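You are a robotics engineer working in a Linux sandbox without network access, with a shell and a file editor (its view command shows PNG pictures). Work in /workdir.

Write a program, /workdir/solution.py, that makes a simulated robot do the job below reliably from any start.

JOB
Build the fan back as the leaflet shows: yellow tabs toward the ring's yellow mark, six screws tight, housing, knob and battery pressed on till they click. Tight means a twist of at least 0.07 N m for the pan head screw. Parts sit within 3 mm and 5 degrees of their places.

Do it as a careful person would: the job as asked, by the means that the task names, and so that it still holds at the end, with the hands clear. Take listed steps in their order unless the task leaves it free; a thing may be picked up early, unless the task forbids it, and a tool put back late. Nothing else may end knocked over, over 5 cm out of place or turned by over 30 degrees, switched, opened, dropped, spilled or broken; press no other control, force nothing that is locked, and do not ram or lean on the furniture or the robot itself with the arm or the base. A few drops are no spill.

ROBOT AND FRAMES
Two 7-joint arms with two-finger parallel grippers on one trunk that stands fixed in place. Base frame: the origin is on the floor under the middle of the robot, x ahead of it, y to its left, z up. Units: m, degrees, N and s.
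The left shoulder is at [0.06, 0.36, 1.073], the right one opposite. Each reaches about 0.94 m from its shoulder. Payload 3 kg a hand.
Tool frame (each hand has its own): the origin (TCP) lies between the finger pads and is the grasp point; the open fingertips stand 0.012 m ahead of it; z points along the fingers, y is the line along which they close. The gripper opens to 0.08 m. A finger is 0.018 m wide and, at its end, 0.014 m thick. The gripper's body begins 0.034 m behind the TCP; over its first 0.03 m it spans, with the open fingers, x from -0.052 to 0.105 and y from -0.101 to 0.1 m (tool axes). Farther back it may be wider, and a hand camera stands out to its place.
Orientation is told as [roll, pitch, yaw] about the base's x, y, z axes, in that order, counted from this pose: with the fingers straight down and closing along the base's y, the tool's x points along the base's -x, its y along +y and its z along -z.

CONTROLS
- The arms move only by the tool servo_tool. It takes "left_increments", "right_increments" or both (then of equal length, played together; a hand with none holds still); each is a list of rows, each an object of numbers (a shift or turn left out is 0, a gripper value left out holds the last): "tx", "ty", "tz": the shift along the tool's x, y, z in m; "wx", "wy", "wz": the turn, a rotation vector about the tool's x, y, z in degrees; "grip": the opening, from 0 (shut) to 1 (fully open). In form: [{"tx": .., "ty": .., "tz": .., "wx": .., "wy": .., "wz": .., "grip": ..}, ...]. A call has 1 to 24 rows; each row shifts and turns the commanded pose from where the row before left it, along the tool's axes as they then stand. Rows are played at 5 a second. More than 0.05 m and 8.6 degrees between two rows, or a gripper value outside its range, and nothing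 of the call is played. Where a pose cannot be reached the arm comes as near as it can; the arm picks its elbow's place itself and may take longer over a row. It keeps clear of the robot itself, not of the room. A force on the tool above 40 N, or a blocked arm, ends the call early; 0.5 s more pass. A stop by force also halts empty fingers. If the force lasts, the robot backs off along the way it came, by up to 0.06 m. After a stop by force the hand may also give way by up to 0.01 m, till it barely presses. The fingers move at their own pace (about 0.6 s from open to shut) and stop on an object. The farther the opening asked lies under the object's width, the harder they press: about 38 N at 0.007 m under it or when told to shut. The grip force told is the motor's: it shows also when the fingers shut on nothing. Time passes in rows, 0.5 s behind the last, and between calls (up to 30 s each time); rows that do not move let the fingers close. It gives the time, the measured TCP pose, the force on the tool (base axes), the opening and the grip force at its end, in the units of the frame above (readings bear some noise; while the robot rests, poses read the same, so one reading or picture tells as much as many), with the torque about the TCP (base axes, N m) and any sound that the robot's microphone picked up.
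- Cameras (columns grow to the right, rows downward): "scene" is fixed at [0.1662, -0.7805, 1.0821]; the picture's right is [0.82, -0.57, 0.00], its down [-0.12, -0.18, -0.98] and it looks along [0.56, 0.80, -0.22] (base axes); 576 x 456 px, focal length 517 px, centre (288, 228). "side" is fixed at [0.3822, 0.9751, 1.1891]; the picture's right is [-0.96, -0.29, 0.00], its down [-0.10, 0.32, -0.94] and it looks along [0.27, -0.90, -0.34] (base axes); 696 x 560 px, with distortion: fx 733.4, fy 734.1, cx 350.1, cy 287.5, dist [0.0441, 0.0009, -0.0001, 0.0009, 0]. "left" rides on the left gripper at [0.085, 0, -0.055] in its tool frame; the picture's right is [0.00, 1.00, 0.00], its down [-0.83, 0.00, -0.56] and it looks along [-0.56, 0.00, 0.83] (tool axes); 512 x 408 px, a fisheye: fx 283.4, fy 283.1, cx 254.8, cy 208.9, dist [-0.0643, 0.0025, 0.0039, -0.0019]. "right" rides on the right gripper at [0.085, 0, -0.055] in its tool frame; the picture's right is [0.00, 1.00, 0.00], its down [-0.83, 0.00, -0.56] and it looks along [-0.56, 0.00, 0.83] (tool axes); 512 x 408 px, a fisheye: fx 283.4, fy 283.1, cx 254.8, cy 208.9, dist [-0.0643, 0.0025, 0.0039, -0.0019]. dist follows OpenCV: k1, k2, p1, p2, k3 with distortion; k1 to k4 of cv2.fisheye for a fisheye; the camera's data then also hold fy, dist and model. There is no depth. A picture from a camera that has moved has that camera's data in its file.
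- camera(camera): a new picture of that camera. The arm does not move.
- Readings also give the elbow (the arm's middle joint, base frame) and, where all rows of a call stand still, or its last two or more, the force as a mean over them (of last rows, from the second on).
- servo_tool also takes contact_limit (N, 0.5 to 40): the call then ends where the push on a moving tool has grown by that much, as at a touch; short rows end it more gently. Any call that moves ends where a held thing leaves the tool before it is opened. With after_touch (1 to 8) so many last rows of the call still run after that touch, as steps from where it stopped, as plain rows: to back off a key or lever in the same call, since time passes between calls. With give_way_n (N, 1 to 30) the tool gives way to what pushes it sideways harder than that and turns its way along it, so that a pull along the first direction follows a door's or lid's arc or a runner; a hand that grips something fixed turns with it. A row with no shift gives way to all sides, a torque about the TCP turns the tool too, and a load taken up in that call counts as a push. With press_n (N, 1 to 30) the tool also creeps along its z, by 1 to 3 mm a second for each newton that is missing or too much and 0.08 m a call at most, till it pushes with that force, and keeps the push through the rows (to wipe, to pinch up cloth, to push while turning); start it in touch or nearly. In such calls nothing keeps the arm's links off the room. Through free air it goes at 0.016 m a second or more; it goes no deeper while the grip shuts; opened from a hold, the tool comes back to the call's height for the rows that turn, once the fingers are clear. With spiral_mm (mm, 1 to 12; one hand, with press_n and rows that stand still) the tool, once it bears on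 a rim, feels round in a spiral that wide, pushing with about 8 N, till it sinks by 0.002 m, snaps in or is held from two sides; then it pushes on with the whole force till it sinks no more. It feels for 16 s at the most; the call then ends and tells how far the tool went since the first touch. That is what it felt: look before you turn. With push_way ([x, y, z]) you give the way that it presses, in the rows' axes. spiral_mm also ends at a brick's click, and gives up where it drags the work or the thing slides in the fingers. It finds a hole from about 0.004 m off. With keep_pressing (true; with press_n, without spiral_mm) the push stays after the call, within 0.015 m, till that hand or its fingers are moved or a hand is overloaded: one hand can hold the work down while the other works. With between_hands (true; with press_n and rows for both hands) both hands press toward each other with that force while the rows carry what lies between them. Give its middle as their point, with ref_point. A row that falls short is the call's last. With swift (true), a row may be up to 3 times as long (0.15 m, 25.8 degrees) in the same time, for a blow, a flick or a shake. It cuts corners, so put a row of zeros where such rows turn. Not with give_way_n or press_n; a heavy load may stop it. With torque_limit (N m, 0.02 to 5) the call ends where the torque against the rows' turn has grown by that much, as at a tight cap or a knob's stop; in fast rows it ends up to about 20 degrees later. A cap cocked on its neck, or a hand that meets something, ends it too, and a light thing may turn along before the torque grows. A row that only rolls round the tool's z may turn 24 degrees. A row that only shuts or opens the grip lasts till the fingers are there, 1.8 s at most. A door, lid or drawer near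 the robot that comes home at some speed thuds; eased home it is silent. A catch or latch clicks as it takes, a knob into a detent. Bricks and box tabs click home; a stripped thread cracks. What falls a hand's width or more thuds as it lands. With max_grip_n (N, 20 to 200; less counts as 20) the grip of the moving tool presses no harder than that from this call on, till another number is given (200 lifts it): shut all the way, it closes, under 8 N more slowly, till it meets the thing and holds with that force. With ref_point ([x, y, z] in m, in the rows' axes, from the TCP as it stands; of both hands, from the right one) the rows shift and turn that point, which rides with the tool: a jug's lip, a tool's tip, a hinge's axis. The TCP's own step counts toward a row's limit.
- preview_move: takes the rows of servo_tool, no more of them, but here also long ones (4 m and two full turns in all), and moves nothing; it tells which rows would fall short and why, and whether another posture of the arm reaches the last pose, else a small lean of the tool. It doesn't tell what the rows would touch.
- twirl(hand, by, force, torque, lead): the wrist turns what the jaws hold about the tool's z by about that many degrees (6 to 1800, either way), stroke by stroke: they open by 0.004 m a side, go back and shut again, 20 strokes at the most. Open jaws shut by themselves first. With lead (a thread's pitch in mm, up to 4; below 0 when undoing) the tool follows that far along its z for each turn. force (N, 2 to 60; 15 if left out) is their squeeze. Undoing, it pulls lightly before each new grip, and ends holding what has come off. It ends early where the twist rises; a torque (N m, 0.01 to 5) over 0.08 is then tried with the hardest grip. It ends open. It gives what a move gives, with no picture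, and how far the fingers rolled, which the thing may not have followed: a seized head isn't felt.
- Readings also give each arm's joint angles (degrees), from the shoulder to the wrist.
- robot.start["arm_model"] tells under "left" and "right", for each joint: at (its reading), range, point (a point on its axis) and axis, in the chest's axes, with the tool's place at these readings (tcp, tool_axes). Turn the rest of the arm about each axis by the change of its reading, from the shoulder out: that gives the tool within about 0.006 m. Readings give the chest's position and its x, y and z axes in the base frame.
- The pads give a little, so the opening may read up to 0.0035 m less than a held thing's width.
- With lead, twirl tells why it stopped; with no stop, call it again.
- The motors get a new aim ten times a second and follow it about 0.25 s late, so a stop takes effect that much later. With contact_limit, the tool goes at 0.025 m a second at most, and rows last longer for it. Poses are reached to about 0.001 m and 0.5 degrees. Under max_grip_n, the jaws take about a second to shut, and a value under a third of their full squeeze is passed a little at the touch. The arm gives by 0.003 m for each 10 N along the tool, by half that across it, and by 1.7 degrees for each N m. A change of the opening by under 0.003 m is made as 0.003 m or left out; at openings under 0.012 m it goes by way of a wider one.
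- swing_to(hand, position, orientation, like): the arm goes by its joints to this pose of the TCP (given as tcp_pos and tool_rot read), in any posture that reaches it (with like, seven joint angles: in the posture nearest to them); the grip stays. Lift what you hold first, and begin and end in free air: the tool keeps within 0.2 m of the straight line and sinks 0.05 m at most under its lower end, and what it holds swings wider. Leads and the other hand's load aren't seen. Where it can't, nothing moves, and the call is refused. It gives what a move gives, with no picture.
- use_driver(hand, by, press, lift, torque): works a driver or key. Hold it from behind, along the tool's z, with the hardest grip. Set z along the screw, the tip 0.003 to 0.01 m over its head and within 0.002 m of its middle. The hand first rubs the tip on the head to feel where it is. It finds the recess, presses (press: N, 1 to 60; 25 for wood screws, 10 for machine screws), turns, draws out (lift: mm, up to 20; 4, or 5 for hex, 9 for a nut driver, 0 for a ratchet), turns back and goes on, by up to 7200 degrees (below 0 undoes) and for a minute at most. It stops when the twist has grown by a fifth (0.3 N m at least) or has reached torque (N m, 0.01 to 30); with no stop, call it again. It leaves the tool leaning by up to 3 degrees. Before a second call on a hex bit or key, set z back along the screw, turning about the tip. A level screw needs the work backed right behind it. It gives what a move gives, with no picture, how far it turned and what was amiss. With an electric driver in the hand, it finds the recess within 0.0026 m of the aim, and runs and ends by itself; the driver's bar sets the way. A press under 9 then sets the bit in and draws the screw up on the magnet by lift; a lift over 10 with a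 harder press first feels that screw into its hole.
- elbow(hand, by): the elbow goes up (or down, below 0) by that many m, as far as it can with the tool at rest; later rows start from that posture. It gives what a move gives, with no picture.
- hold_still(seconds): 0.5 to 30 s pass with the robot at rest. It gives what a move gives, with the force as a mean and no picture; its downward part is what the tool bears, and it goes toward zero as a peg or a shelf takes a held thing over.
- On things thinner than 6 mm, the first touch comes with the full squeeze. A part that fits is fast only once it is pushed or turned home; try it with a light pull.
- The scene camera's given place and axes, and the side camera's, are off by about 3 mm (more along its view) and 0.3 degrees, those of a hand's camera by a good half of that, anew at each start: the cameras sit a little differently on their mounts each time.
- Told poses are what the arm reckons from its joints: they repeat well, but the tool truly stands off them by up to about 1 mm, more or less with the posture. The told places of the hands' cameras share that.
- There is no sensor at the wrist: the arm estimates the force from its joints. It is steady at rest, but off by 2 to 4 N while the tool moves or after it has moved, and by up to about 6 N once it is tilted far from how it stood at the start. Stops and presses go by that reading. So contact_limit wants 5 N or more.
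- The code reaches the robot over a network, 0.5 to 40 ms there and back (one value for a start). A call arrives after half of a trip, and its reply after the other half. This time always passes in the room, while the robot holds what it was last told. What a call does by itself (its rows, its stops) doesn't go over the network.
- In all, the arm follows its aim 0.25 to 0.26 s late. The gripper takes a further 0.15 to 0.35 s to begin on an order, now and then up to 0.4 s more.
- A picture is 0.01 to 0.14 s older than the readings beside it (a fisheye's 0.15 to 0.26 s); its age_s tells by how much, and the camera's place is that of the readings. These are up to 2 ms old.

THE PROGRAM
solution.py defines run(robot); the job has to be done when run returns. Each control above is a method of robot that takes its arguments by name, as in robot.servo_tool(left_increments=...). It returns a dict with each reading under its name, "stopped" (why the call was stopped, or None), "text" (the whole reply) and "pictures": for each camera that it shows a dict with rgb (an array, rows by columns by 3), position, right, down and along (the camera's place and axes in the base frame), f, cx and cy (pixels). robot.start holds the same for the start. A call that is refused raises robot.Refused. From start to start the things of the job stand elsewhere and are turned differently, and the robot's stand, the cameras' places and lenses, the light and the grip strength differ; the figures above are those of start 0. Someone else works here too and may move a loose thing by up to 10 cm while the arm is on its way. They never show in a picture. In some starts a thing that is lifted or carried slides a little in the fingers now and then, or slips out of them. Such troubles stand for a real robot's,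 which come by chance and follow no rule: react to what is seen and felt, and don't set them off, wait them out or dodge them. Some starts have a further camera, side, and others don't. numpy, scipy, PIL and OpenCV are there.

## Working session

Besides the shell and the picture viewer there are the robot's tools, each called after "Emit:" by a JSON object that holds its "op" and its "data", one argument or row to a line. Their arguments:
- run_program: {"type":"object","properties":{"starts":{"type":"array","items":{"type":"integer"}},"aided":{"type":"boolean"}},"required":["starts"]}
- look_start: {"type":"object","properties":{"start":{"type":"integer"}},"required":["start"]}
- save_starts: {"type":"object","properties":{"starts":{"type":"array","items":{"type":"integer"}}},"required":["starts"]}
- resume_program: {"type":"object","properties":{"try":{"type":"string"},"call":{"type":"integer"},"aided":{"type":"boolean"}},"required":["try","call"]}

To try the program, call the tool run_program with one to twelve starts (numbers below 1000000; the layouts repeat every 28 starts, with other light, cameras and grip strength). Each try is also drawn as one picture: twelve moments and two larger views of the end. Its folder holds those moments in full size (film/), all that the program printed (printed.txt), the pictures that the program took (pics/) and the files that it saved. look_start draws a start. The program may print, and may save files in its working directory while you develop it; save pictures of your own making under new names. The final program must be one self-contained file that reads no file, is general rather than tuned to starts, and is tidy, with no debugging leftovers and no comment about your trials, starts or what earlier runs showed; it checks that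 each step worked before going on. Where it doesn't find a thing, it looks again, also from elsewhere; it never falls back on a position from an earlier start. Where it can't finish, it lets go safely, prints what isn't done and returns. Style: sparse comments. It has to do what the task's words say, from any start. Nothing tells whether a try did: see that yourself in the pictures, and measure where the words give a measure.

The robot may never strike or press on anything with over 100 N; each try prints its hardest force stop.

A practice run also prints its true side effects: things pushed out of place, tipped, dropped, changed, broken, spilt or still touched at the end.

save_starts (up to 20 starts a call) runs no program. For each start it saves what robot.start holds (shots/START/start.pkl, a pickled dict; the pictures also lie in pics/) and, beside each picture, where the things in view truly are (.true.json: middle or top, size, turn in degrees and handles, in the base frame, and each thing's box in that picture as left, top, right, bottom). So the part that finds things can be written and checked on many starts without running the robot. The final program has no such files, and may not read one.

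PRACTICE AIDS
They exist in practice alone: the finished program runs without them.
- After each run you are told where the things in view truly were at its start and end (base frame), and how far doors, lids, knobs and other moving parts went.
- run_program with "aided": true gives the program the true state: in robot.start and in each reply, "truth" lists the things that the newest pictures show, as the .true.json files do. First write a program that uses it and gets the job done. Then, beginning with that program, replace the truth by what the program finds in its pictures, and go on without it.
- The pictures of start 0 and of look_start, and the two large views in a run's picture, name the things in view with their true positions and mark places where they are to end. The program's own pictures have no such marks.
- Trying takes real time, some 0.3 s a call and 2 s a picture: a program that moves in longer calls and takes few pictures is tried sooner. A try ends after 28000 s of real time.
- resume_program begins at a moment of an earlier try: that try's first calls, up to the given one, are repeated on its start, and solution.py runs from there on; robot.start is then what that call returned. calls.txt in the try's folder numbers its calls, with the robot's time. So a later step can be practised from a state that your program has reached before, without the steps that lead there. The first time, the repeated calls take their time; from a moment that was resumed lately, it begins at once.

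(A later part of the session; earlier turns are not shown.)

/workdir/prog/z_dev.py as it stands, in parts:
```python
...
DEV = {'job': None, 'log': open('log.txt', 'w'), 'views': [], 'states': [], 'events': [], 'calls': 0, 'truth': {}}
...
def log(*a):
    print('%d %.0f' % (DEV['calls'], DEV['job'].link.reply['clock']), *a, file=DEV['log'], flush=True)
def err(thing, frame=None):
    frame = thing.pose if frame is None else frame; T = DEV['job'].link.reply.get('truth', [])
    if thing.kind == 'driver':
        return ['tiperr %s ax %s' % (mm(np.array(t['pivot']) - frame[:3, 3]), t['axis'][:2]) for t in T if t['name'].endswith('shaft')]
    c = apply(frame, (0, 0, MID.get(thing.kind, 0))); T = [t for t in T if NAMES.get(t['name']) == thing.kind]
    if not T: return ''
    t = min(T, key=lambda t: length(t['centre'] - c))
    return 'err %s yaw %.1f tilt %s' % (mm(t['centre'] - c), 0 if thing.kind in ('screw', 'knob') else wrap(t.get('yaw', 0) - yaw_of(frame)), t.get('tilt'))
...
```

```bash
cd /workdir && cat prog/f_job.py
```

```text
# What each part is mounted on, and its pose in that.
SEATS = {
    'guard': ('ring', pose((0, 0, 0.023))), 'handle': ('guard', pose((-0.08, 0, 0.07))),
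    'housing': ('guard', pose((0.014, 0, 0.0585))), 'knob': ('housing', pose((-0.036, 0, 0.024))),
    'battery': ('housing', pose((0.021, 0, 0.024))),
}
# The mouths of the screw holes in the guard's frame.
RING_HOLES = [(x, y, 0.0065) for x, y in product((0.0919, -0.0919), repeat=2)]
HANDLE_HOLES = [(-0.07, y, 0.0723) for y in (-0.045, 0.045)]
STANDING_DEPTH, TIGHT_DEPTH = 0.008, 0.012


class Job(Workplace):
    def __init__(self, robot):
        super().__init__(robot)
        self.tight, self.mounted = set(), set()
        self.outdated = False

    def build(self):
        if 'ring' not in self.things:
            self.attempt(self.find_ring)
            self.attempt(self.survey)
        if 'guard' not in self.mounted:
            for _ in self.screws:
                self.attempt(self.stand_screw_ahead)
            self.attempt(self.clear_jig)
        self.attempt(self.mount, 'guard')
        self.fasten(RING_HOLES)
        if 'handle' not in self.mounted:
            self.attempt(self.present, HANDLE_HOLES)
        self.attempt(self.mount, 'handle')
        self.fasten(HANDLE_HOLES)
        self.attempt(self.turn_fan, 0)
        for name in ('housing', 'knob', 'battery'):
            self.attempt(self.mount, name)

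    def left_to_do(self):
        names = [name for name in SEATS if name not in self.mounted]
        return names + [f'{6 - len(self.tight)} of the screws'] * (len(self.tight) < 6)

    def attempt(self, step, *arguments):
        for number in range(6):
            try:
                if number:
                    self.recover()
                note('step', step.__name__, arguments)
                return step(*arguments)
            except Setback as setback:
                print(f'{step.__name__}: {setback}')
                self.outdated |= isinstance(setback, NoGrasp)
        raise GiveUp(f'{step.__name__} keeps failing')

    def recover(self):
        hand, load = self.hand, self.load()
        if load is not None and hand.width < hand.grasp.widths[0]:
            load.put(load.pose)
            load, self.outdated = None, True
        if load is None:
            hand.grip(hand.width + 0.01)
        hand.lift(0.03)
        if load is not None:
            self.put_away(load)
        if self.outdated:
            self.survey()
            self.outdated = False

    # Taking and leaving things

    def next_move(self, candidates, goals):
        """One of the candidates, a plan for it, and whether that plan leads straight to a goal."""
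        ranked = sorted(((thing, self.direct(thing, goals)) for thing in candidates),
                        key=lambda pair: min(pair[1].cost, 9) + apart(pair[0].pose, goals[0]))
        for thing, direct in ranked:
            if direct.cost > 5 and thing.carrier is None and thing.kind != 'driver':
                detour = self.detour(thing, goals)
                if detour.cost + 2.5 < direct.cost:
                    return thing, detour, False
            if direct.hand:
                return thing, direct, True
        for thing in candidates:
            hemmed_in = self.difficulty(thing, self.all_but(thing))
            for part in self.loose_parts():
                if self.difficulty(thing, self.all_but(thing, part)) < hemmed_in - 2:
                    room = Thing('room', pose((*thing.place[:2], BENCH)), [lathe([(0, 110), (20, 110)])])
                    detour = self.detour(part, later=[room, Thing('guard', self.fan_pose(0))])
                    if detour.hand:
                        return part, detour, False
        return None

    def fetch(self, candidates, goals):
        """Takes one of the candidates in a grasp that suits a goal, shifting things on the mat first if need be."""
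        for _ in range(8):
            move = self.next_move(candidates, goals)
            if move is None:
                raise NoGrasp(f'no grasp suits the {candidates[0].kind}')
            thing, plan, straight = move
            note('plan', thing, plan, straight)
            if self.pick_up(thing, plan):
                if straight:
                    return thing
                self.set_down(thing, plan.goal)
        raise Setback(f'the {candidates[0].kind} never came to lie well')

    def clear_jig(self):
        """Moves away what would be hard to take with the guard on the ring."""
        guard = Thing('guard', self.fan_pose(0))
        for thing in self.loose_parts()[1:] + self.loose_screws():
            others = self.all_but(thing)
            if self.difficulty(thing, [*others, guard]) > self.difficulty(thing, others) + 2.5:
                plan = self.detour(thing, later=[guard])
                note('plan', thing, plan, False)
                if plan.hand:
                    if not self.pick_up(thing, plan):
                        raise Setback(f'the {thing.kind} has moved')
                    self.set_down(thing, plan.goal)

    def pick_up(self, thing, plan):
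        """False if the last look shows that the plan no longer holds."""
        hand, grasp = plan.hand, plan.grasp
        self.use(hand)
        planned, on_floor = thing.pose @ grasp.before, thing in self.loose_screws()
        if thing.kind == 'driver':
            self.update(self['stand'], self.look(apply(thing.pose, (0, 0, 0.22)), planned, 0.06))
            thing.put(levelled(self['stand'].pose @ DRIVER_SEAT, thing.place[2]))
        elif not self.observe(thing, planned):
            if thing.carrier is self['block']:
                self.screws.remove(thing)
            self.outdated = True
            raise Setback(f'the {thing.kind} is not where it was')
        tool = thing.pose @ grasp.before
        if apart(tool, planned) > 0.012 or angle_between(tool, planned) > 20 or np.isinf(
                Relief(self.all_but(thing)).rate(hand, tool[None], grasp.opening)[0]):
            return False
        self.descend(shifted(tool, UP * 0.002 * on_floor), opening=grasp.opening)
        if on_floor:
            hand.lower(tool[2, 3] - 0.0025, 0.001, 5)
            hand.follow([shifted(at_height(hand.aim, hand.pose[2, 3]), UP * 0.0002)])
        hand.grip(0)
        note('gripped', thing, grasp)
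        if not grasp.widths[0] < hand.width < grasp.widths[1]:
            raise Setback(f'the grasp on the {thing.kind} failed')
        thing.local, thing.carrier, hand.grasp = inverse(grasp.after), hand, grasp
        hand.lift(0.075 if thing.kind == 'driver' else 0.02, 0.01)
        self.check_hold()
        return True

    def check_hold(self):
        if self.hand.width < self.hand.grasp.widths[0]:
            raise Setback(f'the {self.load().kind} slipped out')

    def choose(self, thing, goals):
        """The index of the goal that suits the grasp on the thing best."""
        costs = Relief(self.all_but(thing)).rate(self.hand, goals @ inverse(thing.local), release_of(self.hand.grasp))
        if np.isinf(costs.min()):
            raise Setback(f'the {thing.kind} cannot be taken to its place')
        return np.argmin(costs + angle_between(goals, thing.pose) / 400)

    def bring(self, thing, goal, gap):
        size = radius_of(thing.solids) / 2
        self.descend(shifted(goal @ inverse(thing.local), UP * gap), apply(thing.local, [(size, 0, 0), (-size, 0, 0)]))
        self.check_hold()
        note('brought', thing, goal)

    def sink(self, thing, goal, beyond=0.002, pace=0.002):
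        """Lowers a held thing till it touches; tells how far it stays above the goal."""
        self.hand.lower((goal @ inverse(thing.local))[2, 3] - beyond, pace)
        note('sunk', thing, goal)
        return (thing.pose - goal)[2, 3]

    def feel_in(self, thing, goal, force, spiral):
        """Pushes a held thing down, feeling round for the way in; tells how far it stays above the goal."""
        self.hand.press(force, spiral_mm=spiral)
        note('felt', thing, goal)
        return (thing.pose - goal)[2, 3]

    def let_go(self, thing, frame, carrier=None):
        self.check_hold()
        self.hand.grip(release_of(self.hand.grasp))
        thing.put(frame, carrier)
        self.hand.lift(0.045 if thing.kind == 'driver' else 0.025, 0.012)

    def set_down(self, thing, goal):
        self.bring(thing, goal, 0.004)
        if self.sink(thing, goal) > 0.004:
            raise Setback(f'the {thing.kind} does not reach the mat')
        self.let_go(thing, goal)

    def put_away(self, thing):
        if thing.kind == 'driver':
            return self.return_driver()
        if self['ring'].rides_on(thing):
            return self.lower_fan(180 * round(wrap(yaw_of(thing.pose) - yaw_of(self['jig'].pose)) / 180))
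        relief = Relief(self.all_but(thing))
        for places in self.free_places(thing, relief):
            held = places if attitude(thing.kind, thing.local) == thing.kind else np.array(
                [pinch((*place[:2, 3] * 1000, BENCH * 1000 + 9), yaw_of(place), 20) @ thing.local for place in places])
            costs = relief.rate(self.hand, held @ inverse(thing.local), release_of(self.hand.grasp))
            if costs.min() < 4:
                self.bring(thing, held[costs.argmin()], 0.004)
                self.sink(thing, held[costs.argmin()], 0.012)
                return self.let_go(thing, places[costs.argmin()])
        raise Setback(f'there is no room for the {thing.kind}')

    # Screws

    def stand_screw(self):
        """Stands a loose screw in the block, where it can be taken by its head."""
        block = self['block']
        holes = [np.array(hole) / 1000 for hole in BLOCK_HOLES]
        holes = [hole for hole in holes
                 if all(length((screw.local[:3, 3] - hole)[:2]) > 0.01 for screw in self.screws if screw.carrier is block)]
        seats = np.vstack([any_yaw(pose(hole - UP * 0.0035), 20) for hole in holes])
        screw = self.fetch(self.loose_screws(), block.pose @ seats)
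        seat = seats[self.choose(screw, block.pose @ seats)]
        self.insert(screw, block, seat, 0.0035)
        if not self.observe(screw, self.hand.aim):
            self.screws.remove(screw)
            self.outdated = True
            raise Setback('the screw does not stand in the block')

    def stand_screw_ahead(self):
        with suppress(NoGrasp):
            if self.loose_screws():
                self.stand_screw()

    def insert(self, screw, base, seat, depth):
        goal = base.pose @ seat
        self.bring(screw, goal, depth + 0.0025)
        if self.sink(screw, goal, 0.0035 - depth, 0.001) > depth - 0.0025:
            self.feel_in(screw, goal, 5, 4)
        if self.sink(screw, goal, 0.0015, 0.0015) > max(depth - 0.005, 0.0015):
            raise Setback('the screw did not find the hole')
        self.let_go(screw, shifted(goal, UP * (depth - STANDING_DEPTH)), base)

    def hole_seats(self, hole):
        return any_yaw(pose(hole - UP * 0.007))

    def seat_screw(self, hole, via):
        """Puts a screw into the hole. If it is far from the block, the hands pass it on in the hole `via`."""
        guard, seats = self['guard'], self.hole_seats(hole)
        if via and via not in self.seated:
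            self.seat_screw(via, None)
        elif not via and not self.ready_screws():
            self.stand_screw()
        screw = self.fetch([self.seated[via]] if via else self.ready_screws(), guard.pose @ seats)
        seat = seats[self.choose(screw, guard.pose @ seats)]
        self.update(guard, self.look(apply(guard.pose, hole), guard.pose @ seat @ inverse(screw.local), 0.16))
        self.insert(screw, guard, seat, 0.007)
        self.observe(screw, self.hand.aim)

    def ready_screws(self):
        return [screw for screw in self.screws if screw.carrier is self['block']]

    @property
    def seated(self):
        return {hole: screw for hole in RING_HOLES + HANDLE_HOLES for screw in self.screws
                if screw.carrier is self['guard'] and length(screw.local[:2, 3] - hole[:2]) < 0.01}

    def driver_goals(self, guard_pose, hole):
        return any_yaw(pose(apply(guard_pose, hole) + UP * 0.005))

    def within_reach(self, holes, guard_pose):
        """Those holes that can be served with the guard in that pose, each with the hole to pass its screw on in."""
        guard = self['guard']
        actual, guard.local = guard.local, inverse(guard.carrier.pose) @ guard_pose
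        relief, guard.local = Relief(self.all_but(self['driver'], *self.screws)), actual
        sources = np.array([self['block'].pose @ pose((0, 0, 0.012))] + [guard_pose @ pose(hole - UP * 0.008) for hole in holes])
        seating = np.array([[plan.cost for plan in self.plan(sources, guard_pose @ self.hole_seats(hole),
                                                             GRASPS['standing screw'], relief)] for hole in holes])
        seating[:, 1:] += seating[:, 0] + 1.5
        driving = [self.plan(self['driver'].pose[None], self.driver_goals(guard_pose, hole), GRASPS['driver'], relief)[0].cost
                   for hole in holes]
        note('reach', seating, driving)
        return {hole: [None, *holes][costs.argmin()] for hole, costs, cost in zip(holes, seating, driving)
                if costs.min() < 8 and cost < 4}

    def fasten(self, holes):
        while holes := [hole for hole in holes if hole not in self.tight]:
            near = self.within_reach(holes, self['guard'].pose)
            if not near:
                self.attempt(self.present, holes)
            for hole in sorted(near, key=lambda hole: near[hole] is None):
                self.attempt(self.seat_screw, hole, near[hole])
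            for hole in near:
                self.attempt(self.tighten, hole)
            self.attempt(self.return_driver)

    def tighten(self, hole):
        driver, guard = self['driver'], self['guard']
        if driver.carrier is None:
            self.fetch([driver], self.driver_goals(guard.pose, hole))
        hand, goals = self.hand, self.driver_goals(guard.pose, hole)
        goal = goals[self.choose(driver, goals)]
        self.bring(driver, goal, 0.009)
        note('picture', 'tip', hand.picture())
        self.sink(driver, goal, 0)
        for _ in range(6):
            clicked = 'click' in hand.press(14, 8)['text']
            note('driven', driver, goal)
            if clicked:
                break
        above = driver.place[2] - apply(guard.pose, hole)[2]
        hand.follow([swivelled(hand.aim, driver.place, UP * 4)])
        hand.lift(0.015, 0.005)
        if not clicked or above > 0.0055:
            raise Setback('the screw is not tight')
        self.seated[hole].local = pose(hole - UP * TIGHT_DEPTH)
        self.tight.add(hole)
        self['ring'].put(guard.pose @ inverse(SEATS['guard'][1]), guard)

    def return_driver(self):
        driver, goal = self['driver'], self['stand'].pose @ DRIVER_SEAT
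        if driver.carrier is not None:
            self.bring(driver, goal, 0.068)
            if self.sink(driver, goal, -0.05) > 0.055:
                self.feel_in(driver, goal, 6, 7)
            if self.sink(driver, goal, 0.003, 0.005) > 0.01:
                raise Setback('the driver does not go into its stand')
            self.let_go(driver, goal)

    # The fan and its parts

    def fan_pose(self, yaw):
        return self['jig'].pose @ flat((0, 0, 0.012), yaw) @ SEATS['guard'][1]

    def present(self, holes):
        """Turns the fan round in its jig if the holes are out of reach."""
        for yaw in sorted((0, 180), key=lambda yaw: angle_between(self.fan_pose(yaw), self['guard'].pose)):
            if self.tight and len(self.within_reach(holes, self.fan_pose(yaw))) == len(holes):
                return self.turn_fan(yaw)
        raise GiveUp('a screw hole is out of reach')

    def turn_fan(self, yaw):
        guard, goal = self['guard'], self.fan_pose(yaw)
        if angle_between(goal, guard.pose) > 90:
            choices = [grasp for grasp in GRASPS['guard'] if 'handle' not in self.mounted or grasp.before[0, 0] > 0.5]
            plan = self.plan(guard.pose[None], goal[None], choices, Relief(self.all_but(guard)))[0]
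            note('plan', guard, plan, True)
            if plan.hand is None or not self.pick_up(guard, plan):
                raise Setback('no grasp suits the fan')
            self.lower_fan(yaw)

    def lower_fan(self, yaw):
        guard, goal = self['guard'], self.fan_pose(yaw)
        self.bring(guard, goal, 0.022)
        self.nestle(guard, goal)
        self.let_go(guard, goal, self['jig'])
        self.observe(guard, self.hand.aim)

    def nestle(self, thing, goal):
        if self.sink(thing, goal) > 0.0015:
            self.feel_in(thing, goal, 6, 3)
            if self.sink(thing, goal) > 0.0018:
                raise Setback(f'the {thing.kind} does not sit down')

    def mount(self, name):
        if name in self.mounted:
            return
        part, base, seat = self[name], self[SEATS[name][0]], SEATS[name][1]
        seats = any_yaw(seat) if name == 'knob' else seat[None]
        if name == 'guard':
            self.update(base, self.overlook(base.place, 'left', -0.05, 0, 0, 10))
            self['jig'].put(at_height(base.pose, BENCH))
        self.fetch([part], base.pose @ seats)
        seat = seats[self.choose(part, base.pose @ seats)]
        tool = base.pose @ seat @ inverse(part.local)
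        view = self.look(tool[:3, 3], tool, 0.13)
        self.update(base, view)
        goal = base.pose @ seat
        self.bring(part, goal, 0.019 if name == 'housing' else 0.012)
        if name in ('guard', 'handle'):
            self.nestle(part, goal)
        else:
            self.snap_on(part, goal)
        self.let_go(part, goal, self['jig'] if name == 'guard' else base)
        self.observe(part, self.hand.aim)
        self.mounted.add(name)

    def snap_on(self, part, goal):
        self.sink(part, goal, 0)
        for force in (28, 30, 30):
            self.feel_in(part, goal, force, 4)
            if 'heard: snap' in self.link.reply['text']:
                return
        raise Setback(f'the {part.kind} did not click')


def run(robot):
    job = Job(robot)
    try:
        job.build()
    except GiveUp as reason:
        print(f'Stopped, since {reason}. Not done: {", ".join(job.left_to_do())}.')
        job.outdated = False
        job.recover()
    for hand in job.hands.values():
        job.park(hand)
```

```bash
cd /workdir && cat prog/z_dev.py build.py lib.py dry.py tr.py; cat runs/021_start*/log.txt
```

```text
import pickle, base64, zlib, sys, traceback, time
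DEV = {'job': None, 'log': open('log.txt', 'w'), 'views': [], 'states': [], 'events': [], 'calls': 0, 'truth': {}}
NAMES = {'control housing': 'housing', 'domed wire guard': 'guard', 'electric cross screwdriver': 'driver', 'pan head screw': 'screw', 'ribbed speed knob': 'knob', 'short carry handle': 'handle', 'small battery': 'battery', 'rim ring': 'ring'}
MID = {'housing': .0165, 'guard': .037, 'driver': .153, 'screw': .009, 'knob': .0085, 'handle': .023, 'battery': .022, 'ring': .016}
def mm(v): return (np.asarray(v) * 1000).round(1).tolist()
def log(*a):
    print('%d %.0f' % (DEV['calls'], DEV['job'].link.reply['clock']), *a, file=DEV['log'], flush=True)
def err(thing, frame=None):
    frame = thing.pose if frame is None else frame; T = DEV['job'].link.reply.get('truth', [])
    if thing.kind == 'driver':
        return ['tiperr %s ax %s' % (mm(np.array(t['pivot']) - frame[:3, 3]), t['axis'][:2]) for t in T if t['name'].endswith('shaft')]
    c = apply(frame, (0, 0, MID.get(thing.kind, 0))); T = [t for t in T if NAMES.get(t['name']) == thing.kind]
    if not T: return ''
    t = min(T, key=lambda t: length(t['centre'] - c))
    return 'err %s yaw %.1f tilt %s' % (mm(t['centre'] - c), 0 if thing.kind in ('screw', 'knob') else wrap(t.get('yaw', 0) - yaw_of(frame)), t.get('tilt'))
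def state(J):
    ref = lambda c: None if c is None else c.side if isinstance(c, Hand) else c.kind
    return dict(things=[(t.kind, t.local, ref(t.carrier)) for t in J.all_but()], foreign=J.foreign, hand=J.hand.side,
                hands={k: (h.aim, h.lens_shift, tuple(h.grasp) if h.grasp else None) for k, h in J.hands.items()}, calls=DEV['calls'],
                sets={k: set(v) for k, v in vars(J).items() if isinstance(v, set)}, start={k: v for k, v in J.link.reply.items() if k != 'pictures'})
def restore(J, s):
    L = [Thing(k, l, [] if k == 'backdrop' else None) for k, l, _ in s['things']]
    J.things = {t.kind: t for t in L if t.kind != 'screw'}; J.screws = [t for t in L if t.kind == 'screw']
    for t, (_, _, c) in zip(L, s['things']): t.carrier = {**J.hands, **J.things}.get(c)
    J.floor = plane_points(J['jig'].place, (0.45, 0.7), 0.005, BENCH); J.foreign = s['foreign']
    J['backdrop'].solids = backdrop(J.floor, J.foreign, J['jig'].place[0] + 0.16)
    J.hand = J.hands[s['hand']]; vars(J).update({k: set(v) for k, v in s['sets'].items()})
    for k, (a, l, g) in s['hands'].items(): h = J.hands[k]; h.aim, h.lens_shift, h.grasp = a, l, g and Grasp(*g)
def note(what, *a):
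    J = DEV['job']; h = J.hand
    if what == 'step':
        log('STEP', *a); DEV['states'].append({**state(J), 'step': a})
        if a[0] == STOP: raise KeyboardInterrupt
    elif what == 'plan': log(' plan', attitude(a[0].kind, a[0].pose), mm(a[0].place), a[1].hand and a[1].hand.side, '%.1f' % a[1].cost, 'direct' if a[2] else 'detour', a[1].hand and tool_angles(a[0].pose @ a[1].grasp.before).round())
    elif what == 'update':
        log('  see', a[0].kind, 'v%d' % a[1].number, '%.2f' % a[3], *([] if a[2] is None else [mm(a[2][:3, 3] - a[0].place), '%.1f' % wrap(yaw_of(a[2]) - yaw_of(a[0].pose)), err(a[0], a[2])]))
        DEV['events'].append(dict(what=what, index=J.all_but().index(a[0]), view=a[1].number, frame=a[2], score=a[3], **state(J)))
    elif what == 'picture': DEV['events'].append(dict(what=a[0], view=a[1].number, **state(J))); log('  picture', a[0], a[1].number)
    elif what == 'gripped': log('  gripped w %.1f' % (h.width * 1000), 'z %.1f' % ((h.pose - a[0].pose @ a[1].before)[2, 3] * 1000), err(a[0], h.pose @ inverse(a[1].after)))
    elif what in ('brought', 'sunk', 'felt', 'driven'):
        log('  ' + what, mm(a[0].place - a[1][:3, 3]), 'F', h.reading('contact_force').round().tolist(), 'w %.1f' % (h.width * 1000), err(a[0]), tool_angles(h.pose).round() if what == 'brought' else '')
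    elif what == 'drift':
        if np.abs(a[0]).max() > 15: log('  drift', a[0].round())
    else: log(' ', what, *[np.round(x, 1).tolist() if what == 'reach' else x for x in a])
_call, _picture, _init, _run, _print = Link.call, Hand.picture, Job.__init__, run, print
def call(self, name, **k):
    DEV['calls'] += 1; r = _call(self, name, **k)
    for t in r.get('truth', []): DEV['truth'][t['name']] = t
    x = [l for l in r['text'].split('\n') if 'heard' in l or 'reach' in l or 'stopped' in l and 'as much as was asked' not in l]
    if x: log('   !', ' / '.join(x).replace('; the commanded pose is now the measured one', '')[:170])
    return r
def picture(self):
    v = _picture(self); v.number = len(DEV['views'])
    DEV['views'].append(dict(pictures={self.side: self.link.reply['pictures'][self.side]}, opening=v.opening, shift=self.lens_shift, truth=self.link.reply.get('truth', [])))
    return v
def init(self, robot):
    s = RESUME and pickle.loads(zlib.decompress(base64.b64decode(RESUME)))
    if s: robot.start.update({**s['start'], **robot.start})
    _init(self, robot); DEV['job'] = self
    if s: restore(self, s); DEV['calls'] = s['calls']
def print(*a, **k):
    if not k: log('PRINT', *a)
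    _print(*a, **k)
Link.call, Hand.picture, Job.__init__ = call, picture, init
def run(robot):
    t = time.process_time()
    try: _run(robot)
    except KeyboardInterrupt: pass
    except Exception: print(traceback.format_exc()[-900:])
    log('END cpu %.0f' % (time.process_time() - t)); DEV['states'].append({**state(DEV['job']), 'step': ('end',)})
    pickle.dump({k: DEV[k] for k in ('states', 'events', 'truth')}, open('states.pkl', 'wb'))
    for v in DEV['views']:
        for p in v['pictures'].values(): p['rgb'] = cv2.imencode('.jpg', np.ascontiguousarray(p['rgb']), [1, 97, cv2.IMWRITE_JPEG_SAMPLING_FACTOR, cv2.IMWRITE_JPEG_SAMPLING_FACTOR_444])[1]
    pickle.dump(DEV['views'], open('views.pkl', 'wb'))
"""build.py final | dev [stop=STEP] [resume=RUNDIR:CALL]"""
import sys, glob, re, pickle, base64, zlib
src=''.join(open(f).read() for f in sorted(glob.glob('/workdir/prog/[a-y]_*.py')))
o=dict(a.split('=') for a in sys.argv[2:])
if sys.argv[1]=='final':
    src=''.join(l for l in src.splitlines(True) if not l.lstrip().startswith('note('))
else:
    res=None
    if 'resume' in o:
        d,c=o['resume'].split(':'); s=[s for s in pickle.load(open(glob.glob(f'/workdir/runs/{d}/states.pkl')[0],'rb'))['states'] if s['calls']==int(c)][0]
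        res=base64.b64encode(zlib.compress(pickle.dumps(s))).decode()
    src+=f'\nSTOP={o.get("stop")!r}\nRESUME={res!r}\n'+open('/workdir/prog/z_dev.py').read()
compile(src,'s','exec'); open('/workdir/solution.py','w').write(src); print(len(src.splitlines()),'lines')
import glob, pickle, time, sys
_src = ''.join(open(f).read() for f in sorted(glob.glob('/workdir/prog/[a-y]_*.py')))
open('/workdir/v/whole.py', 'w').write(_src)
exec(compile(_src, '/workdir/v/whole.py', 'exec'))
def view_of(o, side=None, shift=np.zeros(3)):
    side = side or [k for k in o['pictures']][0]
    v = View(o['pictures'][side], o.get('opening', .08), o.get('shift', shift[side] if isinstance(shift, dict) else shift)); v.side = side
    return v
NAMES = {'control housing': 'housing', 'domed wire guard': 'guard', 'electric cross screwdriver': 'driver', 'pan head screw': 'screw', 'ribbed speed knob': 'knob', 'short carry handle': 'handle', 'small battery': 'battery', 'rim ring': 'ring'}
def truths(P):
    d = {}
    for o in P:
        for t in o['truth']:
            if t['name'] in NAMES: d[(t['name'], tuple(t['centre']))] = t
    out = {}
    for t in d.values(): out.setdefault(NAMES[t['name']], []).append(t)
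    return out
SURVEYS = sorted(glob.glob('/workdir/runs/0[12][09]_*/survey.pkl'))
def tile(ims, cols, out='/workdir/v/a.png'):
    h = max(i.shape[0] for i in ims); w = max(i.shape[1] for i in ims)
    ims = [cv2.copyMakeBorder(i, 0, h - i.shape[0], 0, w - i.shape[1], 0) for i in ims]
    while len(ims) % cols: ims.append(ims[0] * 0)
    cv2.imwrite(out, np.vstack([np.hstack(ims[i:i + cols]) for i in range(0, len(ims), cols)]))
def overlay(v, px, size=380, label='', pad=12):
    lo, hi = px.min(0) - pad, px.max(0) + pad; c = (lo + hi) / 2; s = size / (hi - lo).max()
    M = np.array([[s, 0, size / 2 - s * c[0]], [0, s, size / 2 - s * c[1]]])
    im = cv2.warpAffine((255 * (v.rgb[:, :, ::-1] / 255) ** .75).astype(np.uint8), M, (size, size), flags=cv2.INTER_CUBIC)
    for p in (px - c) * s + size / 2: cv2.circle(im, (int(p[0] * 16), int(p[1] * 16)), 10, (0, 0, 255), -1, cv2.LINE_AA, 4)
    cv2.putText(im, label, (3, 14), 0, .45, (255, 0, 255), 1)
    return im
NOTES = []
def note(*a): NOTES.append(a)

exec(''.join(open('/workdir/prog/z_dev.py').read().split('def restore')[1].split('def note')[0].join(['def restore',''])))
def load_views(d):
    V=pickle.load(open(glob.glob(f'/workdir/runs/{d}/views.pkl')[-1],'rb'))
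    for v in V:
        for p in v['pictures'].values(): p['rgb']=cv2.imdecode(p['rgb'],1)
    return V
def load_states(d): return pickle.load(open(sorted(glob.glob(f'/workdir/runs/{d}/states.pkl'))[-1],'rb'))
def job_of(s):
    import types
    J=Job(types.SimpleNamespace(start=s['start'])); restore(J,s); return J
from lib import *
import lib, tr, types
class Fake:
    class Refused(Exception): pass
    def __init__(s,start): s.start=start; s.t=0; s.calls=0; s.short=0
    def setp(s,h,T):
        q,ok=h.chain.solve(T[None],spare=0); s.short+=not ok[0]
        s.T[h.side]=T
        return {h.side+'_tcp_pos':T[:3,3],h.side+'_tool_rot':tool_angles(T),h.side+'_joint angles':q[0],'stopped':None,'text':'heard: snap click'}
    def servo_tool(s,**k):
        side='left' if 'left_increments' in k else 'right'; h=s.job.hands[side]; T=s.T[side]; o={}
        for r in k[side+'_increments']:
            T=T@pose([r.get(a,0) for a in('tx','ty','tz')],turn([r.get(a,0) for a in('wx','wy','wz')])); s.t+=.2
            if 'grip' in r: o[side+'_width']=r['grip']*.08 or s.w; s.t+=.8
        s.t+=.5; s.calls+=1
        return {**s.setp(h,T),**o}
    def swing_to(s,hand,position,orientation,like):
        s.t+=2; return s.setp(s.job.hands[hand],pose(position,tool_axes(*orientation[::-1])))
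def dry(n,seed=0,only=False):
    rng=np.random.default_rng(n+100*seed)
    st=pickle.load(open(f'shots/{n}/start.pkl','rb')); T=truths([{'truth':tr.truth(n)}]); R=Fake(st); J=Job(R); R.job=J; R.T={k:h.pose for k,h in J.hands.items()}
    C=np.array(T['ring'][0]['centre']); C[2]=BENCH; log=[]
    def nt(*a):
        if a[0]=='plan':
            p=a[2]; log.append('%s%s%s%.1f'%('' if a[3] else '~',attitude(a[1].kind,a[1].pose)[:2],p.hand.side[0].upper() if p.hand else '-',p.cost))
            if p.grasp: R.w=np.mean(p.grasp.widths)
    lib.note=nt; 
    def pr(*a):
        log.append('['+' '.join(a)+']')
        for t in J.loose_screws():
            c=Relief(J.all_but(t)).rate_grasps(J.hands['right'],t.pose[None],ROUGH_GRASPS[attitude('screw',t.pose)]); log.append('%s n=%d'%((t.place-C)[:2].round(3),np.isfinite(c).sum()))
        if 'no way' in a[0]: import traceback; tb=sys.exc_info()[2]; L=[f for f,_ in traceback.walk_tb(tb)][-1].f_locals; log.append(str([np.round(L[k],2) for k in ('a','b','first','last')]))
        raise GiveUp('')
    lib.print=pr
    Hand.picture=lambda s:None
    J.update=lambda *a:True
    def fr(): J.things.update(ring=Thing('ring',flat(C+UP*.012,-90)),jig=Thing('jig',flat(C,-90)))
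    def sv():
        for stop in PART_SEARCH[0]: J.overlook(C,*stop)
        if 'stand' in J.things: return
        S=flat(C+(.125,-.375,0)); J.things.update(stand=Thing('stand',S),driver=Thing('driver',S@DRIVER_SEAT),block=Thing('block',flat(C+(-.03,-.235,0))))
        for k in PARTS: J.things[k]=Thing(k,flat([*T[k][0]['centre'][:2],BENCH],T[k][0]['yaw']) if k in T else flat(C+(-.15,-.53,0)))
        J.screws=[Thing('screw',inverted_screw(np.array([*t['centre'][:2],BENCH])) if t['tilt']>150 else lying_screw(np.array([*t['centre'][:2],.7541+.012*(t['centre'][2]>.762)]),rng.uniform(0,360))) for t in T['screw']]
        while len(J.screws)<6: J.screws.append(Thing('screw',lying_screw(C+(-.05+.04*(len(J.screws)-4),-.55,.0041),rng.uniform(0,360))))
        J.floor=plane_points(C,(.45,.7),.005,BENCH); d=J.floor-C
        far=max(.2,max(t.place[0]-C[0]+radius_of(t.solids)+.02 for t in J.all_but() if -.25<t.place[1]-C[1]<.25 and t.kind not in('jig','ring')))
        J.foreign=(d[...,0]<-.225)|(d[...,1]<-.6)|(d[...,1]>.6)|(d[...,0]>.4)|((d[...,0]>far)&(abs(d[...,1])<.22))
        J.things['backdrop']=Thing('backdrop',np.eye(4),backdrop(J.floor,J.foreign,C[0]+.16))
    fr.__name__='find_ring'; J.find_ring=fr; J.survey=sv
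    if only: J.overlook=lambda *a:0; fr(); sv(); return J
    t=time.time()
    try: J.build()
    except GiveUp as e: log.append('GIVEUP '+str(e))
    return '%d %s cpu %ds sim %ds calls %d short %d: %s'%(n,C[:2],time.time()-t,R.t,R.calls,R.short,' '.join(log)[:700])
def why(hand,relief,tools,opening):
    f=relief.gaps(apply(tools,finger_points(opening)))[0]>=-.0005; b=relief.gaps(apply(tools,HAND_POINTS))[0]>=.002
    q,r=hand.chain.solve(tools); r2=hand.chain.solve(shifted(tools,UP*.06))[1]; u=relief.gaps(hand.chain.underside(q))[3]>.01
    return np.select([~r,~r2,~f,~b,~u],['.',',','f','b','u'],'#')
def table(J,thing,choices,frame=None,side='right',extra=(),without=()):
    R=Relief([*J.all_but(thing,*without),*extra]); frame=thing.pose if frame is None else frame; rows={}
    for g in choices:
        T=frame@g.before; a=tool_angles(T); rows.setdefault(round(a[1]),[]).append((round(a[2])%360,why(J.hands[side],R,T[None],g.opening)[0]))
    for p in sorted(rows): print('   %4d'%p,' '.join('%d%s'%x for x in sorted(rows[p])) if len(rows[p])<9 else ''.join(x[1] for x in sorted(rows[p])))
def draw(J):
    R=Relief(J.all_but()); C=J['jig'].place; c=R.cells(C); im=np.clip((R.layers[0][c[0]-170:c[0]+260,c[1]-400:c[1]+130]-BENCH)/.12,0,1)**.5*255
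    return cv2.applyColorMap(im.astype(np.uint8)[::-1,::-1],cv2.COLORMAP_TURBO)
if __name__=='__main__':
    from multiprocessing import Pool
    ns=[int(a) for a in sys.argv[1:]] or range(28)
    if len(ns)==1:
        import cProfile,pstats; p=cProfile.Profile(); print(p.runcall(dry,ns[0])); pstats.Stats(p).sort_stats('cumtime').print_stats(22)
    else:
        for r in Pool(2).imap(dry,ns): print(r,flush=True)
import pickle, json, glob
def truth(s):
    th={}
    for f in sorted(glob.glob(f'/workdir/shots/{s}/pics/*.true.json')):
        for t in json.load(open(f))['things']:
            th[(t['name'],tuple(t.get('centre',t.get('top',[0]))))]=t
    return [th[k] for k in sorted(th)]
0 0 STEP find_ring ()
16 14   drift [-25.   3.  21.   0.  15.  -2. -13.]
18 19   drift [ 16.  -1. -18.   0.   4.  -0.  -3.]
26 26   find ring [[0.67, 0.49], [0.19, 0.27], [0.67, 0.27], [0.19, 0.27]]
26 26 STEP survey ()
27 37   drift [-19.   1.  16.   0.  11.  -1. -10.]
29 43   drift [ 12.  -1. -19.   0.  10.  -1.  -5.]
38 57   drift [ 16.  -0. -17.  -0.   1.   0.  -1.]
49 69   drift [ 10.  -1. -15.   0.   9.  -2.  -4.]
54 75   drift [ 12.  -1. -16.   1.  14.  -3.  -7.]
61 80   find full stand [[0.67, 0.37], [0.34, 0.25], [0.67, 0.25], [0.3, 0.24]]
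61 80   find block [[0.71, 0.71], [0.71, 0.71], [0.33, 0.56], [0.32, 0.56]]
61 80   find guard [[0.61, 0.48], [0.61, 0.43], [0.61, 0.37], [0.48, 0.36]]
61 80   find housing [[0.7, 0.57], [0.42, 0.57], [0.39, 0.52], [0.34, 0.52]]
61 80   find battery [[0.76, 0.61], [0.76, 0.61], [0.54, 0.49], [0.55, 0.49]]
61 80   find handle [[0.71, 0.67], [0.58, 0.42], [0.48, 0.33], [0.5, 0.28]]
61 80   find knob [[0.87, 0.83], [0.17, 0.25]]
61 80   spots [17, 65, 69, 34, 71, 75, 75, 45]
61 80   screw fit [np.float64(0.84), np.float64(0.68), np.float64(0.79)]
61 80   screw fit [np.float64(0.94), np.float64(0.84), np.float64(0.69)]
61 80   screw fit [np.float64(0.91), np.float64(0.86), np.float64(0.63)]
61 80   screw fit [np.float64(0.87), np.float64(0.74), np.float64(0.77)]
61 80   screw fit [np.float64(0.9), np.float64(0.76), np.float64(0.79)]
61 80   screw fit [np.float64(0.87), np.float64(0.74), np.float64(0.84)]
61 80   screw fit [np.float64(0.93), np.float64(0.8), np.float64(0.86)]
61 80   screw fit [np.float64(0.91), np.float64(0.82), np.float64(0.62)]
61 80   screw fit [np.float64(0.87), np.float64(0.75), np.float64(0.77)]
61 80   screw fit [np.float64(0.91), np.float64(0.83), np.float64(0.73)]
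61 80   screw fit [np.float64(0.8), np.float64(0.74), np.float64(0.79)]
61 80   screw fit [np.float64(0.93), np.float64(0.83), np.float64(0.7)]
61 80   screw fit [np.float64(0.92), np.float64(0.76), np.float64(0.84)]
61 80   screw fit [np.float64(0.9), np.float64(0.76), np.float64(0.7)]
61 80   screw fit [np.float64(0.89), np.float64(0.84), np.float64(0.65)]
61 80   screw fit [np.float64(0.94), np.float64(0.83), np.float64(0.74)]
61 80   screw fit [np.float64(0.84), np.float64(0.73), np.float64(0.91)]
61 80   screw fit [np.float64(0.9), np.float64(0.83), np.float64(0.83)]
61 80   screw fit [np.float64(0.89), np.float64(0.83), np.float64(0.78)]
61 80   screw fit [np.float64(0.91), np.float64(0.91), np.float64(0.88)]
61 80   screw fit [np.float64(0.89), np.float64(0.86), np.float64(0.92)]
61 80   screw fit [np.float64(0.93), np.float64(0.84), np.float64(0.92)]
61 80   screw fit [np.float64(0.92), np.float64(0.93), np.float64(0.88)]
61 80   screw fit [np.float64(0.45), np.float64(0.52), np.float64(0.5)]
61 80   screw fit [np.float64(0.72), np.float64(0.7), np.float64(0.53)]
61 80   screw fit [np.float64(0.76), np.float64(0.66), np.float64(0.68)]
61 80 STEP stand_screw_ahead ()
61 80 END cpu 37
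0 0 STEP find_ring ()
11 7   drift [-17.   2.  14.   0.  10.  -1.  -9.]
17 15   drift [-22.   2.  18.   0.  13.  -2. -12.]
19 19   drift [ 28.  -2. -31.   0.   8.  -0.  -6.]
27 27   find ring [[0.64, 0.51], [0.19, 0.27], [0.64, 0.27], [0.2, 0.26]]
27 27 STEP survey ()
28 37   drift [-18.   2.  15.   0.  10.  -1. -10.]
30 41   drift [ 12.  -1. -19.   0.  10.  -0.  -6.]
39 56   drift [ 16.  -0. -16.  -0.   1.  -0.  -1.]
44 62   drift [ 15.  -1. -16.  -0.   4.   0.  -3.]
55 74   drift [ 13.  -2. -18.   1.  15.  -3.  -7.]
62 80   find full stand [[0.69, 0.37], [0.69, 0.31], [0.36, 0.27], [0.32, 0.25]]
62 80   find block [[0.69, 0.71], [0.69, 0.71], [0.69, 0.57], [0.69, 0.57]]
62 80   find guard [[0.68, 0.5], [0.68, 0.42], [0.43, 0.36], [0.68, 0.33]]
62 80   find housing [[0.48, 0.63], [0.7, 0.63], [0.38, 0.54], [0.33, 0.54]]
62 80   find battery [[0.72, 0.63], [0.72, 0.62], [0.51, 0.52], [0.49, 0.52]]
62 80   find handle [[0.72, 0.64], [0.55, 0.38], [0.47, 0.32], [0.49, 0.26]]
62 80   find knob [[0.87, 0.8]]
62 80   spots [17, 51, 72, 62, 41, 71, 57]
62 80   screw fit [np.float64(0.89), np.float64(0.73), np.float64(0.82)]
62 80   screw fit [np.float64(0.88), np.float64(0.76), np.float64(0.84)]
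62 80   screw fit [np.float64(0.92), np.float64(0.82), np.float64(0.86)]
62 80   screw fit [np.float64(0.9), np.float64(0.77), np.float64(0.68)]
62 80   screw fit [np.float64(0.89), np.float64(0.75), np.float64(0.87)]
62 80   screw fit [np.float64(0.88), np.float64(0.75), np.float64(0.83)]
62 80   screw fit [np.float64(0.91), np.float64(0.81), np.float64(0.8)]
62 80   screw fit [np.float64(0.91), np.float64(0.77), np.float64(0.71)]
62 80   screw fit [np.float64(0.91), np.float64(0.83), np.float64(0.77)]
62 80   screw fit [np.float64(0.92), np.float64(0.84), np.float64(0.72)]
62 80   screw fit [np.float64(0.93), np.float64(0.75), np.float64(0.85)]
62 80   screw fit [np.float64(0.88), np.float64(0.76), np.float64(0.76)]
62 80   screw fit [np.float64(0.89), np.float64(0.67), np.float64(0.89)]
62 80   screw fit [np.float64(0.9), np.float64(0.71), np.float64(0.81)]
62 80   screw fit [np.float64(0.92), np.float64(0.81), np.float64(0.81)]
62 80   screw fit [np.float64(0.87), np.float64(0.75), np.float64(0.79)]
62 80   screw fit [np.float64(0.89), np.float64(0.72), np.float64(0.89)]
62 80   screw fit [np.float64(0.9), np.float64(0.7), np.float64(0.85)]
62 80   screw fit [np.float64(0.89), np.float64(0.73), np.float64(0.82)]
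62 80   screw fit [np.float64(0.92), np.float64(0.79), np.float64(0.74)]
62 80   screw fit [np.float64(0.93), np.float64(0.92), np.float64(0.7)]
62 80   screw fit [np.float64(0.93), np.float64(0.93), np.float64(0.74)]
62 80   screw fit [np.float64(0.94), np.float64(0.9), np.float64(0.71)]
62 80   screw fit [np.float64(0.93), np.float64(0.88), np.float64(0.67)]
62 80   screw fit [np.float64(0.79), np.float64(0.79), np.float64(0.59)]
62 80 STEP stand_screw_ahead ()
62 80 END cpu 34
```

```bash
cd /workdir && python - <<'E'
import re
p='prog/z_dev.py'; s=open(p).read()
s=s.replace("    elif what == 'drift':\n        if np.abs(a[0]).max() > 15: log('  drift', a[0].round())\n","    elif what == 'drift':\n        if np.abs(a[0]).max() > 40: log('  drift', a[0].round())\n    elif what == 'screw fit': DEV['fit'] = [float(x) for x in a[0]]\n")
s=s.replace("err(a[0], a[2])]))\n        DEV['events']","err(a[0], a[2])]), DEV.pop('fit', ''))\n        DEV['events']")
open(p,'w').write(s)
E
python build.py dev
```

```text
1726 lines
```

View /workdir/start0/pics/000_scene.png

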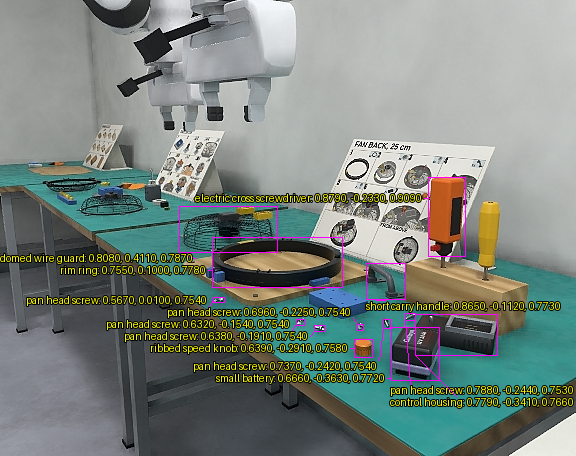

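Emit:
{"op": "run_program", "data": {
  "starts": [14,2],
  "aided": true
}}

```text
start 14: the program ran to its end; ended at 948 s after 561 calls; force stops 2, the hardest at 76 N; side effects: none; picture: runs/022_start14/film.png
truly, at the start (base frame, m): domed wire guard middle [0.577, 0.42, 0.787], turned -63.0 degrees; short carry handle middle [0.661, -0.182, 0.773], turned -90.0 degrees; pan head screw middle [0.587, -0.124, 0.753], turned -90.0 degrees; pan head screw middle [0.478, -0.25, 0.754], turned -74.0 degrees; pan head screw middle [0.49, -0.334, 0.754], turned 119.0 degrees; pan head screw middle [0.681, -0.131, 0.754], turned -102.0 degrees; pan head screw middle [0.383, -0.126, 0.754], turned 175.0 degrees; pan head screw middle [0.398, -0.174, 0.754], turned -139.0 degrees; control housing middle [0.576, -0.352, 0.766], turned 93.0 degrees; ribbed speed knob middle [0.596, -0.236, 0.758], turned -60.0 degrees; small battery middle [0.408, -0.265, 0.772], turned -163.0 degrees; electric cross screwdriver middle [0.679, -0.283, 0.909], turned -90.0 degrees; rim ring middle [0.555, 0.05, 0.778], turned -90.0 degrees; way bar (green end pushed in: it drives in; red: o middle [0.674, -0.283, 0.858], slid to 0.005 (shut -0.005, open 0.005); cross screwdriver middle [0.68, -0.366, 0.851], turned -90.0 degrees; leaflet middle [0.863, 0.009, 0.883], turned -98.0 degrees
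truly, at the end (base frame, m): domed wire guard middle [0.577, 0.42, 0.787], turned -63.0 degrees; short carry handle middle [0.661, -0.182, 0.773], turned -90.0 degrees; pan head screw middle [0.49, -0.334, 0.754], turned 119.0 degrees; pan head screw middle [0.38, -0.19, 0.753], turned 130.0 degrees; pan head screw middle [0.383, -0.126, 0.754], turned 175.0 degrees; pan head screw middle [0.511, -0.152, 0.773], turned -137.0 degrees; control housing middle [0.576, -0.352, 0.766], turned 93.0 degrees; ribbed speed knob middle [0.596, -0.236, 0.758], turned -60.0 degrees; small battery middle [0.408, -0.265, 0.772], turned -163.0 degrees; cross screwdriver middle [0.68, -0.366, 0.851], turned -90.0 degrees; electric cross screwdriver middle [0.679, -0.283, 0.909], turned -90.0 degrees
truly, parts that move: way bar (green end pushed in: it drives in; red: o slides from -5 (shut) to 5 (open) mm: 5 at the start, 5 to 5 on the way, 5 at the end; electric cross screwdriver shaft turns from 0 (shut) to 360 (open) degrees: -0 at the start, -0 to -0 on the way, -0 at the end
stand_screw_ahead: the grasp on the screw failed
stand_screw_ahead: the screw is not where it was
stand_screw_ahead: the right arm fell short
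stand_screw_ahead: stopped (right hand): the force on the tool passed its limit at 59 N (the readings are from after the stop); the commanded pose is now the measured one
stand_screw_ahead: the right arm fell short
stand_screw_ahead: stopped (right hand): the force on the tool passed its limit at 76 N (the readings are from after the stop); the commanded pose is now the measured one
stand_screw_ahead: stopped in row 21 (right hand): the held thing left the tool; the commanded pose is now the measured one
stand_screw_ahead: there is no way for the right arm
stand_screw_ahead: the screw is not where it was
stand_screw_ahead: stopped in row 3 (right hand): the held thing left the tool; the commanded pose is now the measured one
Stopped, since stand_screw_ahead keeps failing. Not done: guard, handle, housing, knob, battery, 6 of the screws.

start 2: the program ran to its end; ended at 706 s after 433 calls; force stops 9, the hardest at 67 N; side effects: none; picture: runs/022_start2/film.png
truly, at the start (base frame, m): domed wire guard middle [0.604, 0.462, 0.787], turned -51.0 degrees; short carry handle middle [0.706, -0.098, 0.773], turned -94.0 degrees; pan head screw middle [0.637, -0.151, 0.753], turned -16.0 degrees; pan head screw middle [0.403, -0.112, 0.754], turned 26.0 degrees; pan head screw middle [0.456, -0.176, 0.754], turned -32.0 degrees; pan head screw middle [0.657, -0.34, 0.754], turned 94.0 degrees; pan head screw middle [0.624, -0.212, 0.753], turned -116.0 degrees; control housing middle [0.593, -0.279, 0.766], turned -171.0 degrees; ribbed speed knob middle [0.487, -0.099, 0.758], turned -105.0 degrees; small battery middle [0.456, -0.263, 0.772], turned -66.0 degrees; electric cross screwdriver middle [0.729, -0.233, 0.909], turned -90.0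 degrees; cross screwdriver middle [0.73, -0.316, 0.851], turned -90.0 degrees; way bar (green end pushed in: it drives in; red: o middle [0.724, -0.233, 0.858], slid to 0.005 (shut -0.005, open 0.005); electric cross screwdriver shaft middle [0.73, -0.233, 0.805], turned to -0.0 degrees (shut 0.0, open 360.0); rim ring middle [0.605, 0.1, 0.778], turned -90.0 degrees; leaflet middle [0.943, 0.038, 0.883], turned -94.0 degrees
truly, at the end (base frame, m): domed wire guard middle [0.604, 0.462, 0.787], turned -51.0 degrees; short carry handle middle [0.706, -0.098, 0.773], turned -94.0 degrees; pan head screw middle [0.593, -0.099, 0.773], turned -38.0 degrees; pan head screw middle [0.403, -0.112, 0.754], turned 26.0 degrees; pan head screw middle [0.56, -0.105, 0.771], turned -102.0 degrees; pan head screw middle [0.56, -0.135, 0.771], turned 54.0 degrees; pan head screw middle [0.59, -0.135, 0.771], turned 155.0 degrees; pan head screw middle [0.56, -0.165, 0.771], turned 126.0 degrees; control housing middle [0.593, -0.279, 0.766], turned -171.0 degrees; ribbed speed knob middle [0.487, -0.099, 0.758], turned -105.0 degrees; small battery middle [0.456, -0.263, 0.772], turned -66.0 degrees; rim ring middle [0.605, 0.1, 0.778], turned -90.0 degrees
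truly, parts that move: way bar (green end pushed in: it drives in; red: o slides from -5 (shut) to 5 (open) mm: 5 at the start, 5 to 5 on the way, 5 at the end; electric cross screwdriver shaft turns from 0 (shut) to 360 (open) degrees: -0 at the start, -0 to -0 on the way, -0 at the end
d_screw_ahead: the screw is not where it was
stand_screw_ahead: stopped in row 3 (right hand): the force on the tool passed its limit at 40 N (the readings are from after the stop); the commanded pose is now the measured one
stand_screw_ahead: stopped in row 1 (right hand): the force on the tool passed its limit at 40 N (the readings are from after the stop); the commanded pose is now the measured one
stand_screw_ahead: stopped in row 3 (right hand): the force on the tool passed its limit at 44 N (the readings are from after the stop); the commanded pose is now the measured one
stand_screw_ahead: stopped in row 3 (right hand): the force on the tool passed its limit at 56 N (the readings are from after the stop); the commanded pose is now the measured one
stand_screw_ahead: stopped in row 3 (right hand): the force on the tool passed its limit at 56 N (the readings are from after the stop); the commanded pose is now the measured one
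stand_screw_ahead: stopped in row 3 (right hand): the force on the tool passed its limit at 67 N (the readings are from after the stop); the commanded pose is now the measured one
stand_screw_ahead: stopped in row 3 (right hand): the force on the tool passed its limit at 65 N (the readings are from after the stop); the commanded pose is now the measured one
stand_screw_ahead: stopped in row 3 (right hand): the force on the tool passed its limit at 64 N (the readings are from after the stop); the commanded pose is now the measured one
Stopped, since stand_screw_ahead keeps failing. Not done: guard, handle, housing, knob, battery, 6 of the screws.
{step.__name__} keeps failing')
<run_path>.GiveUp: stand_screw_ahead keeps failing

During handling of the above exception, another exception occurred:

Traceback (most recent call last):
  File "solution.py", line 1719, in run
    try: _run(robot)
         ~~~~^^^^^^^
  File "solution.py", line 1644, in run
    job.recover()
    ~~~~~~~~~~~^^
  File "solution.py", line 1309, in recover
    hand.lift(0.03)
    ~~~~~~~~~^^^^^^
  File "solution.py", line 751, in lift
    self.follow([shifted(self.aim, UP * by)], pace)
    ~~~~~~~~~~~^^^^^^^^^^^^^^^^^^^^^^^^^^^^^^^^^^^^
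  File "solution.py", line 748, in follow
    self.play(rows)
    ~~~~~~~~~^^^^^^
  File "solution.py", line 740, in play
    raise Setback(why)
<run_path>.Setback: stopped in row 3 (right hand): the force on the tool passed its limit at 63 N (the readings are from after the stop); the commanded pose is now the measured one
```

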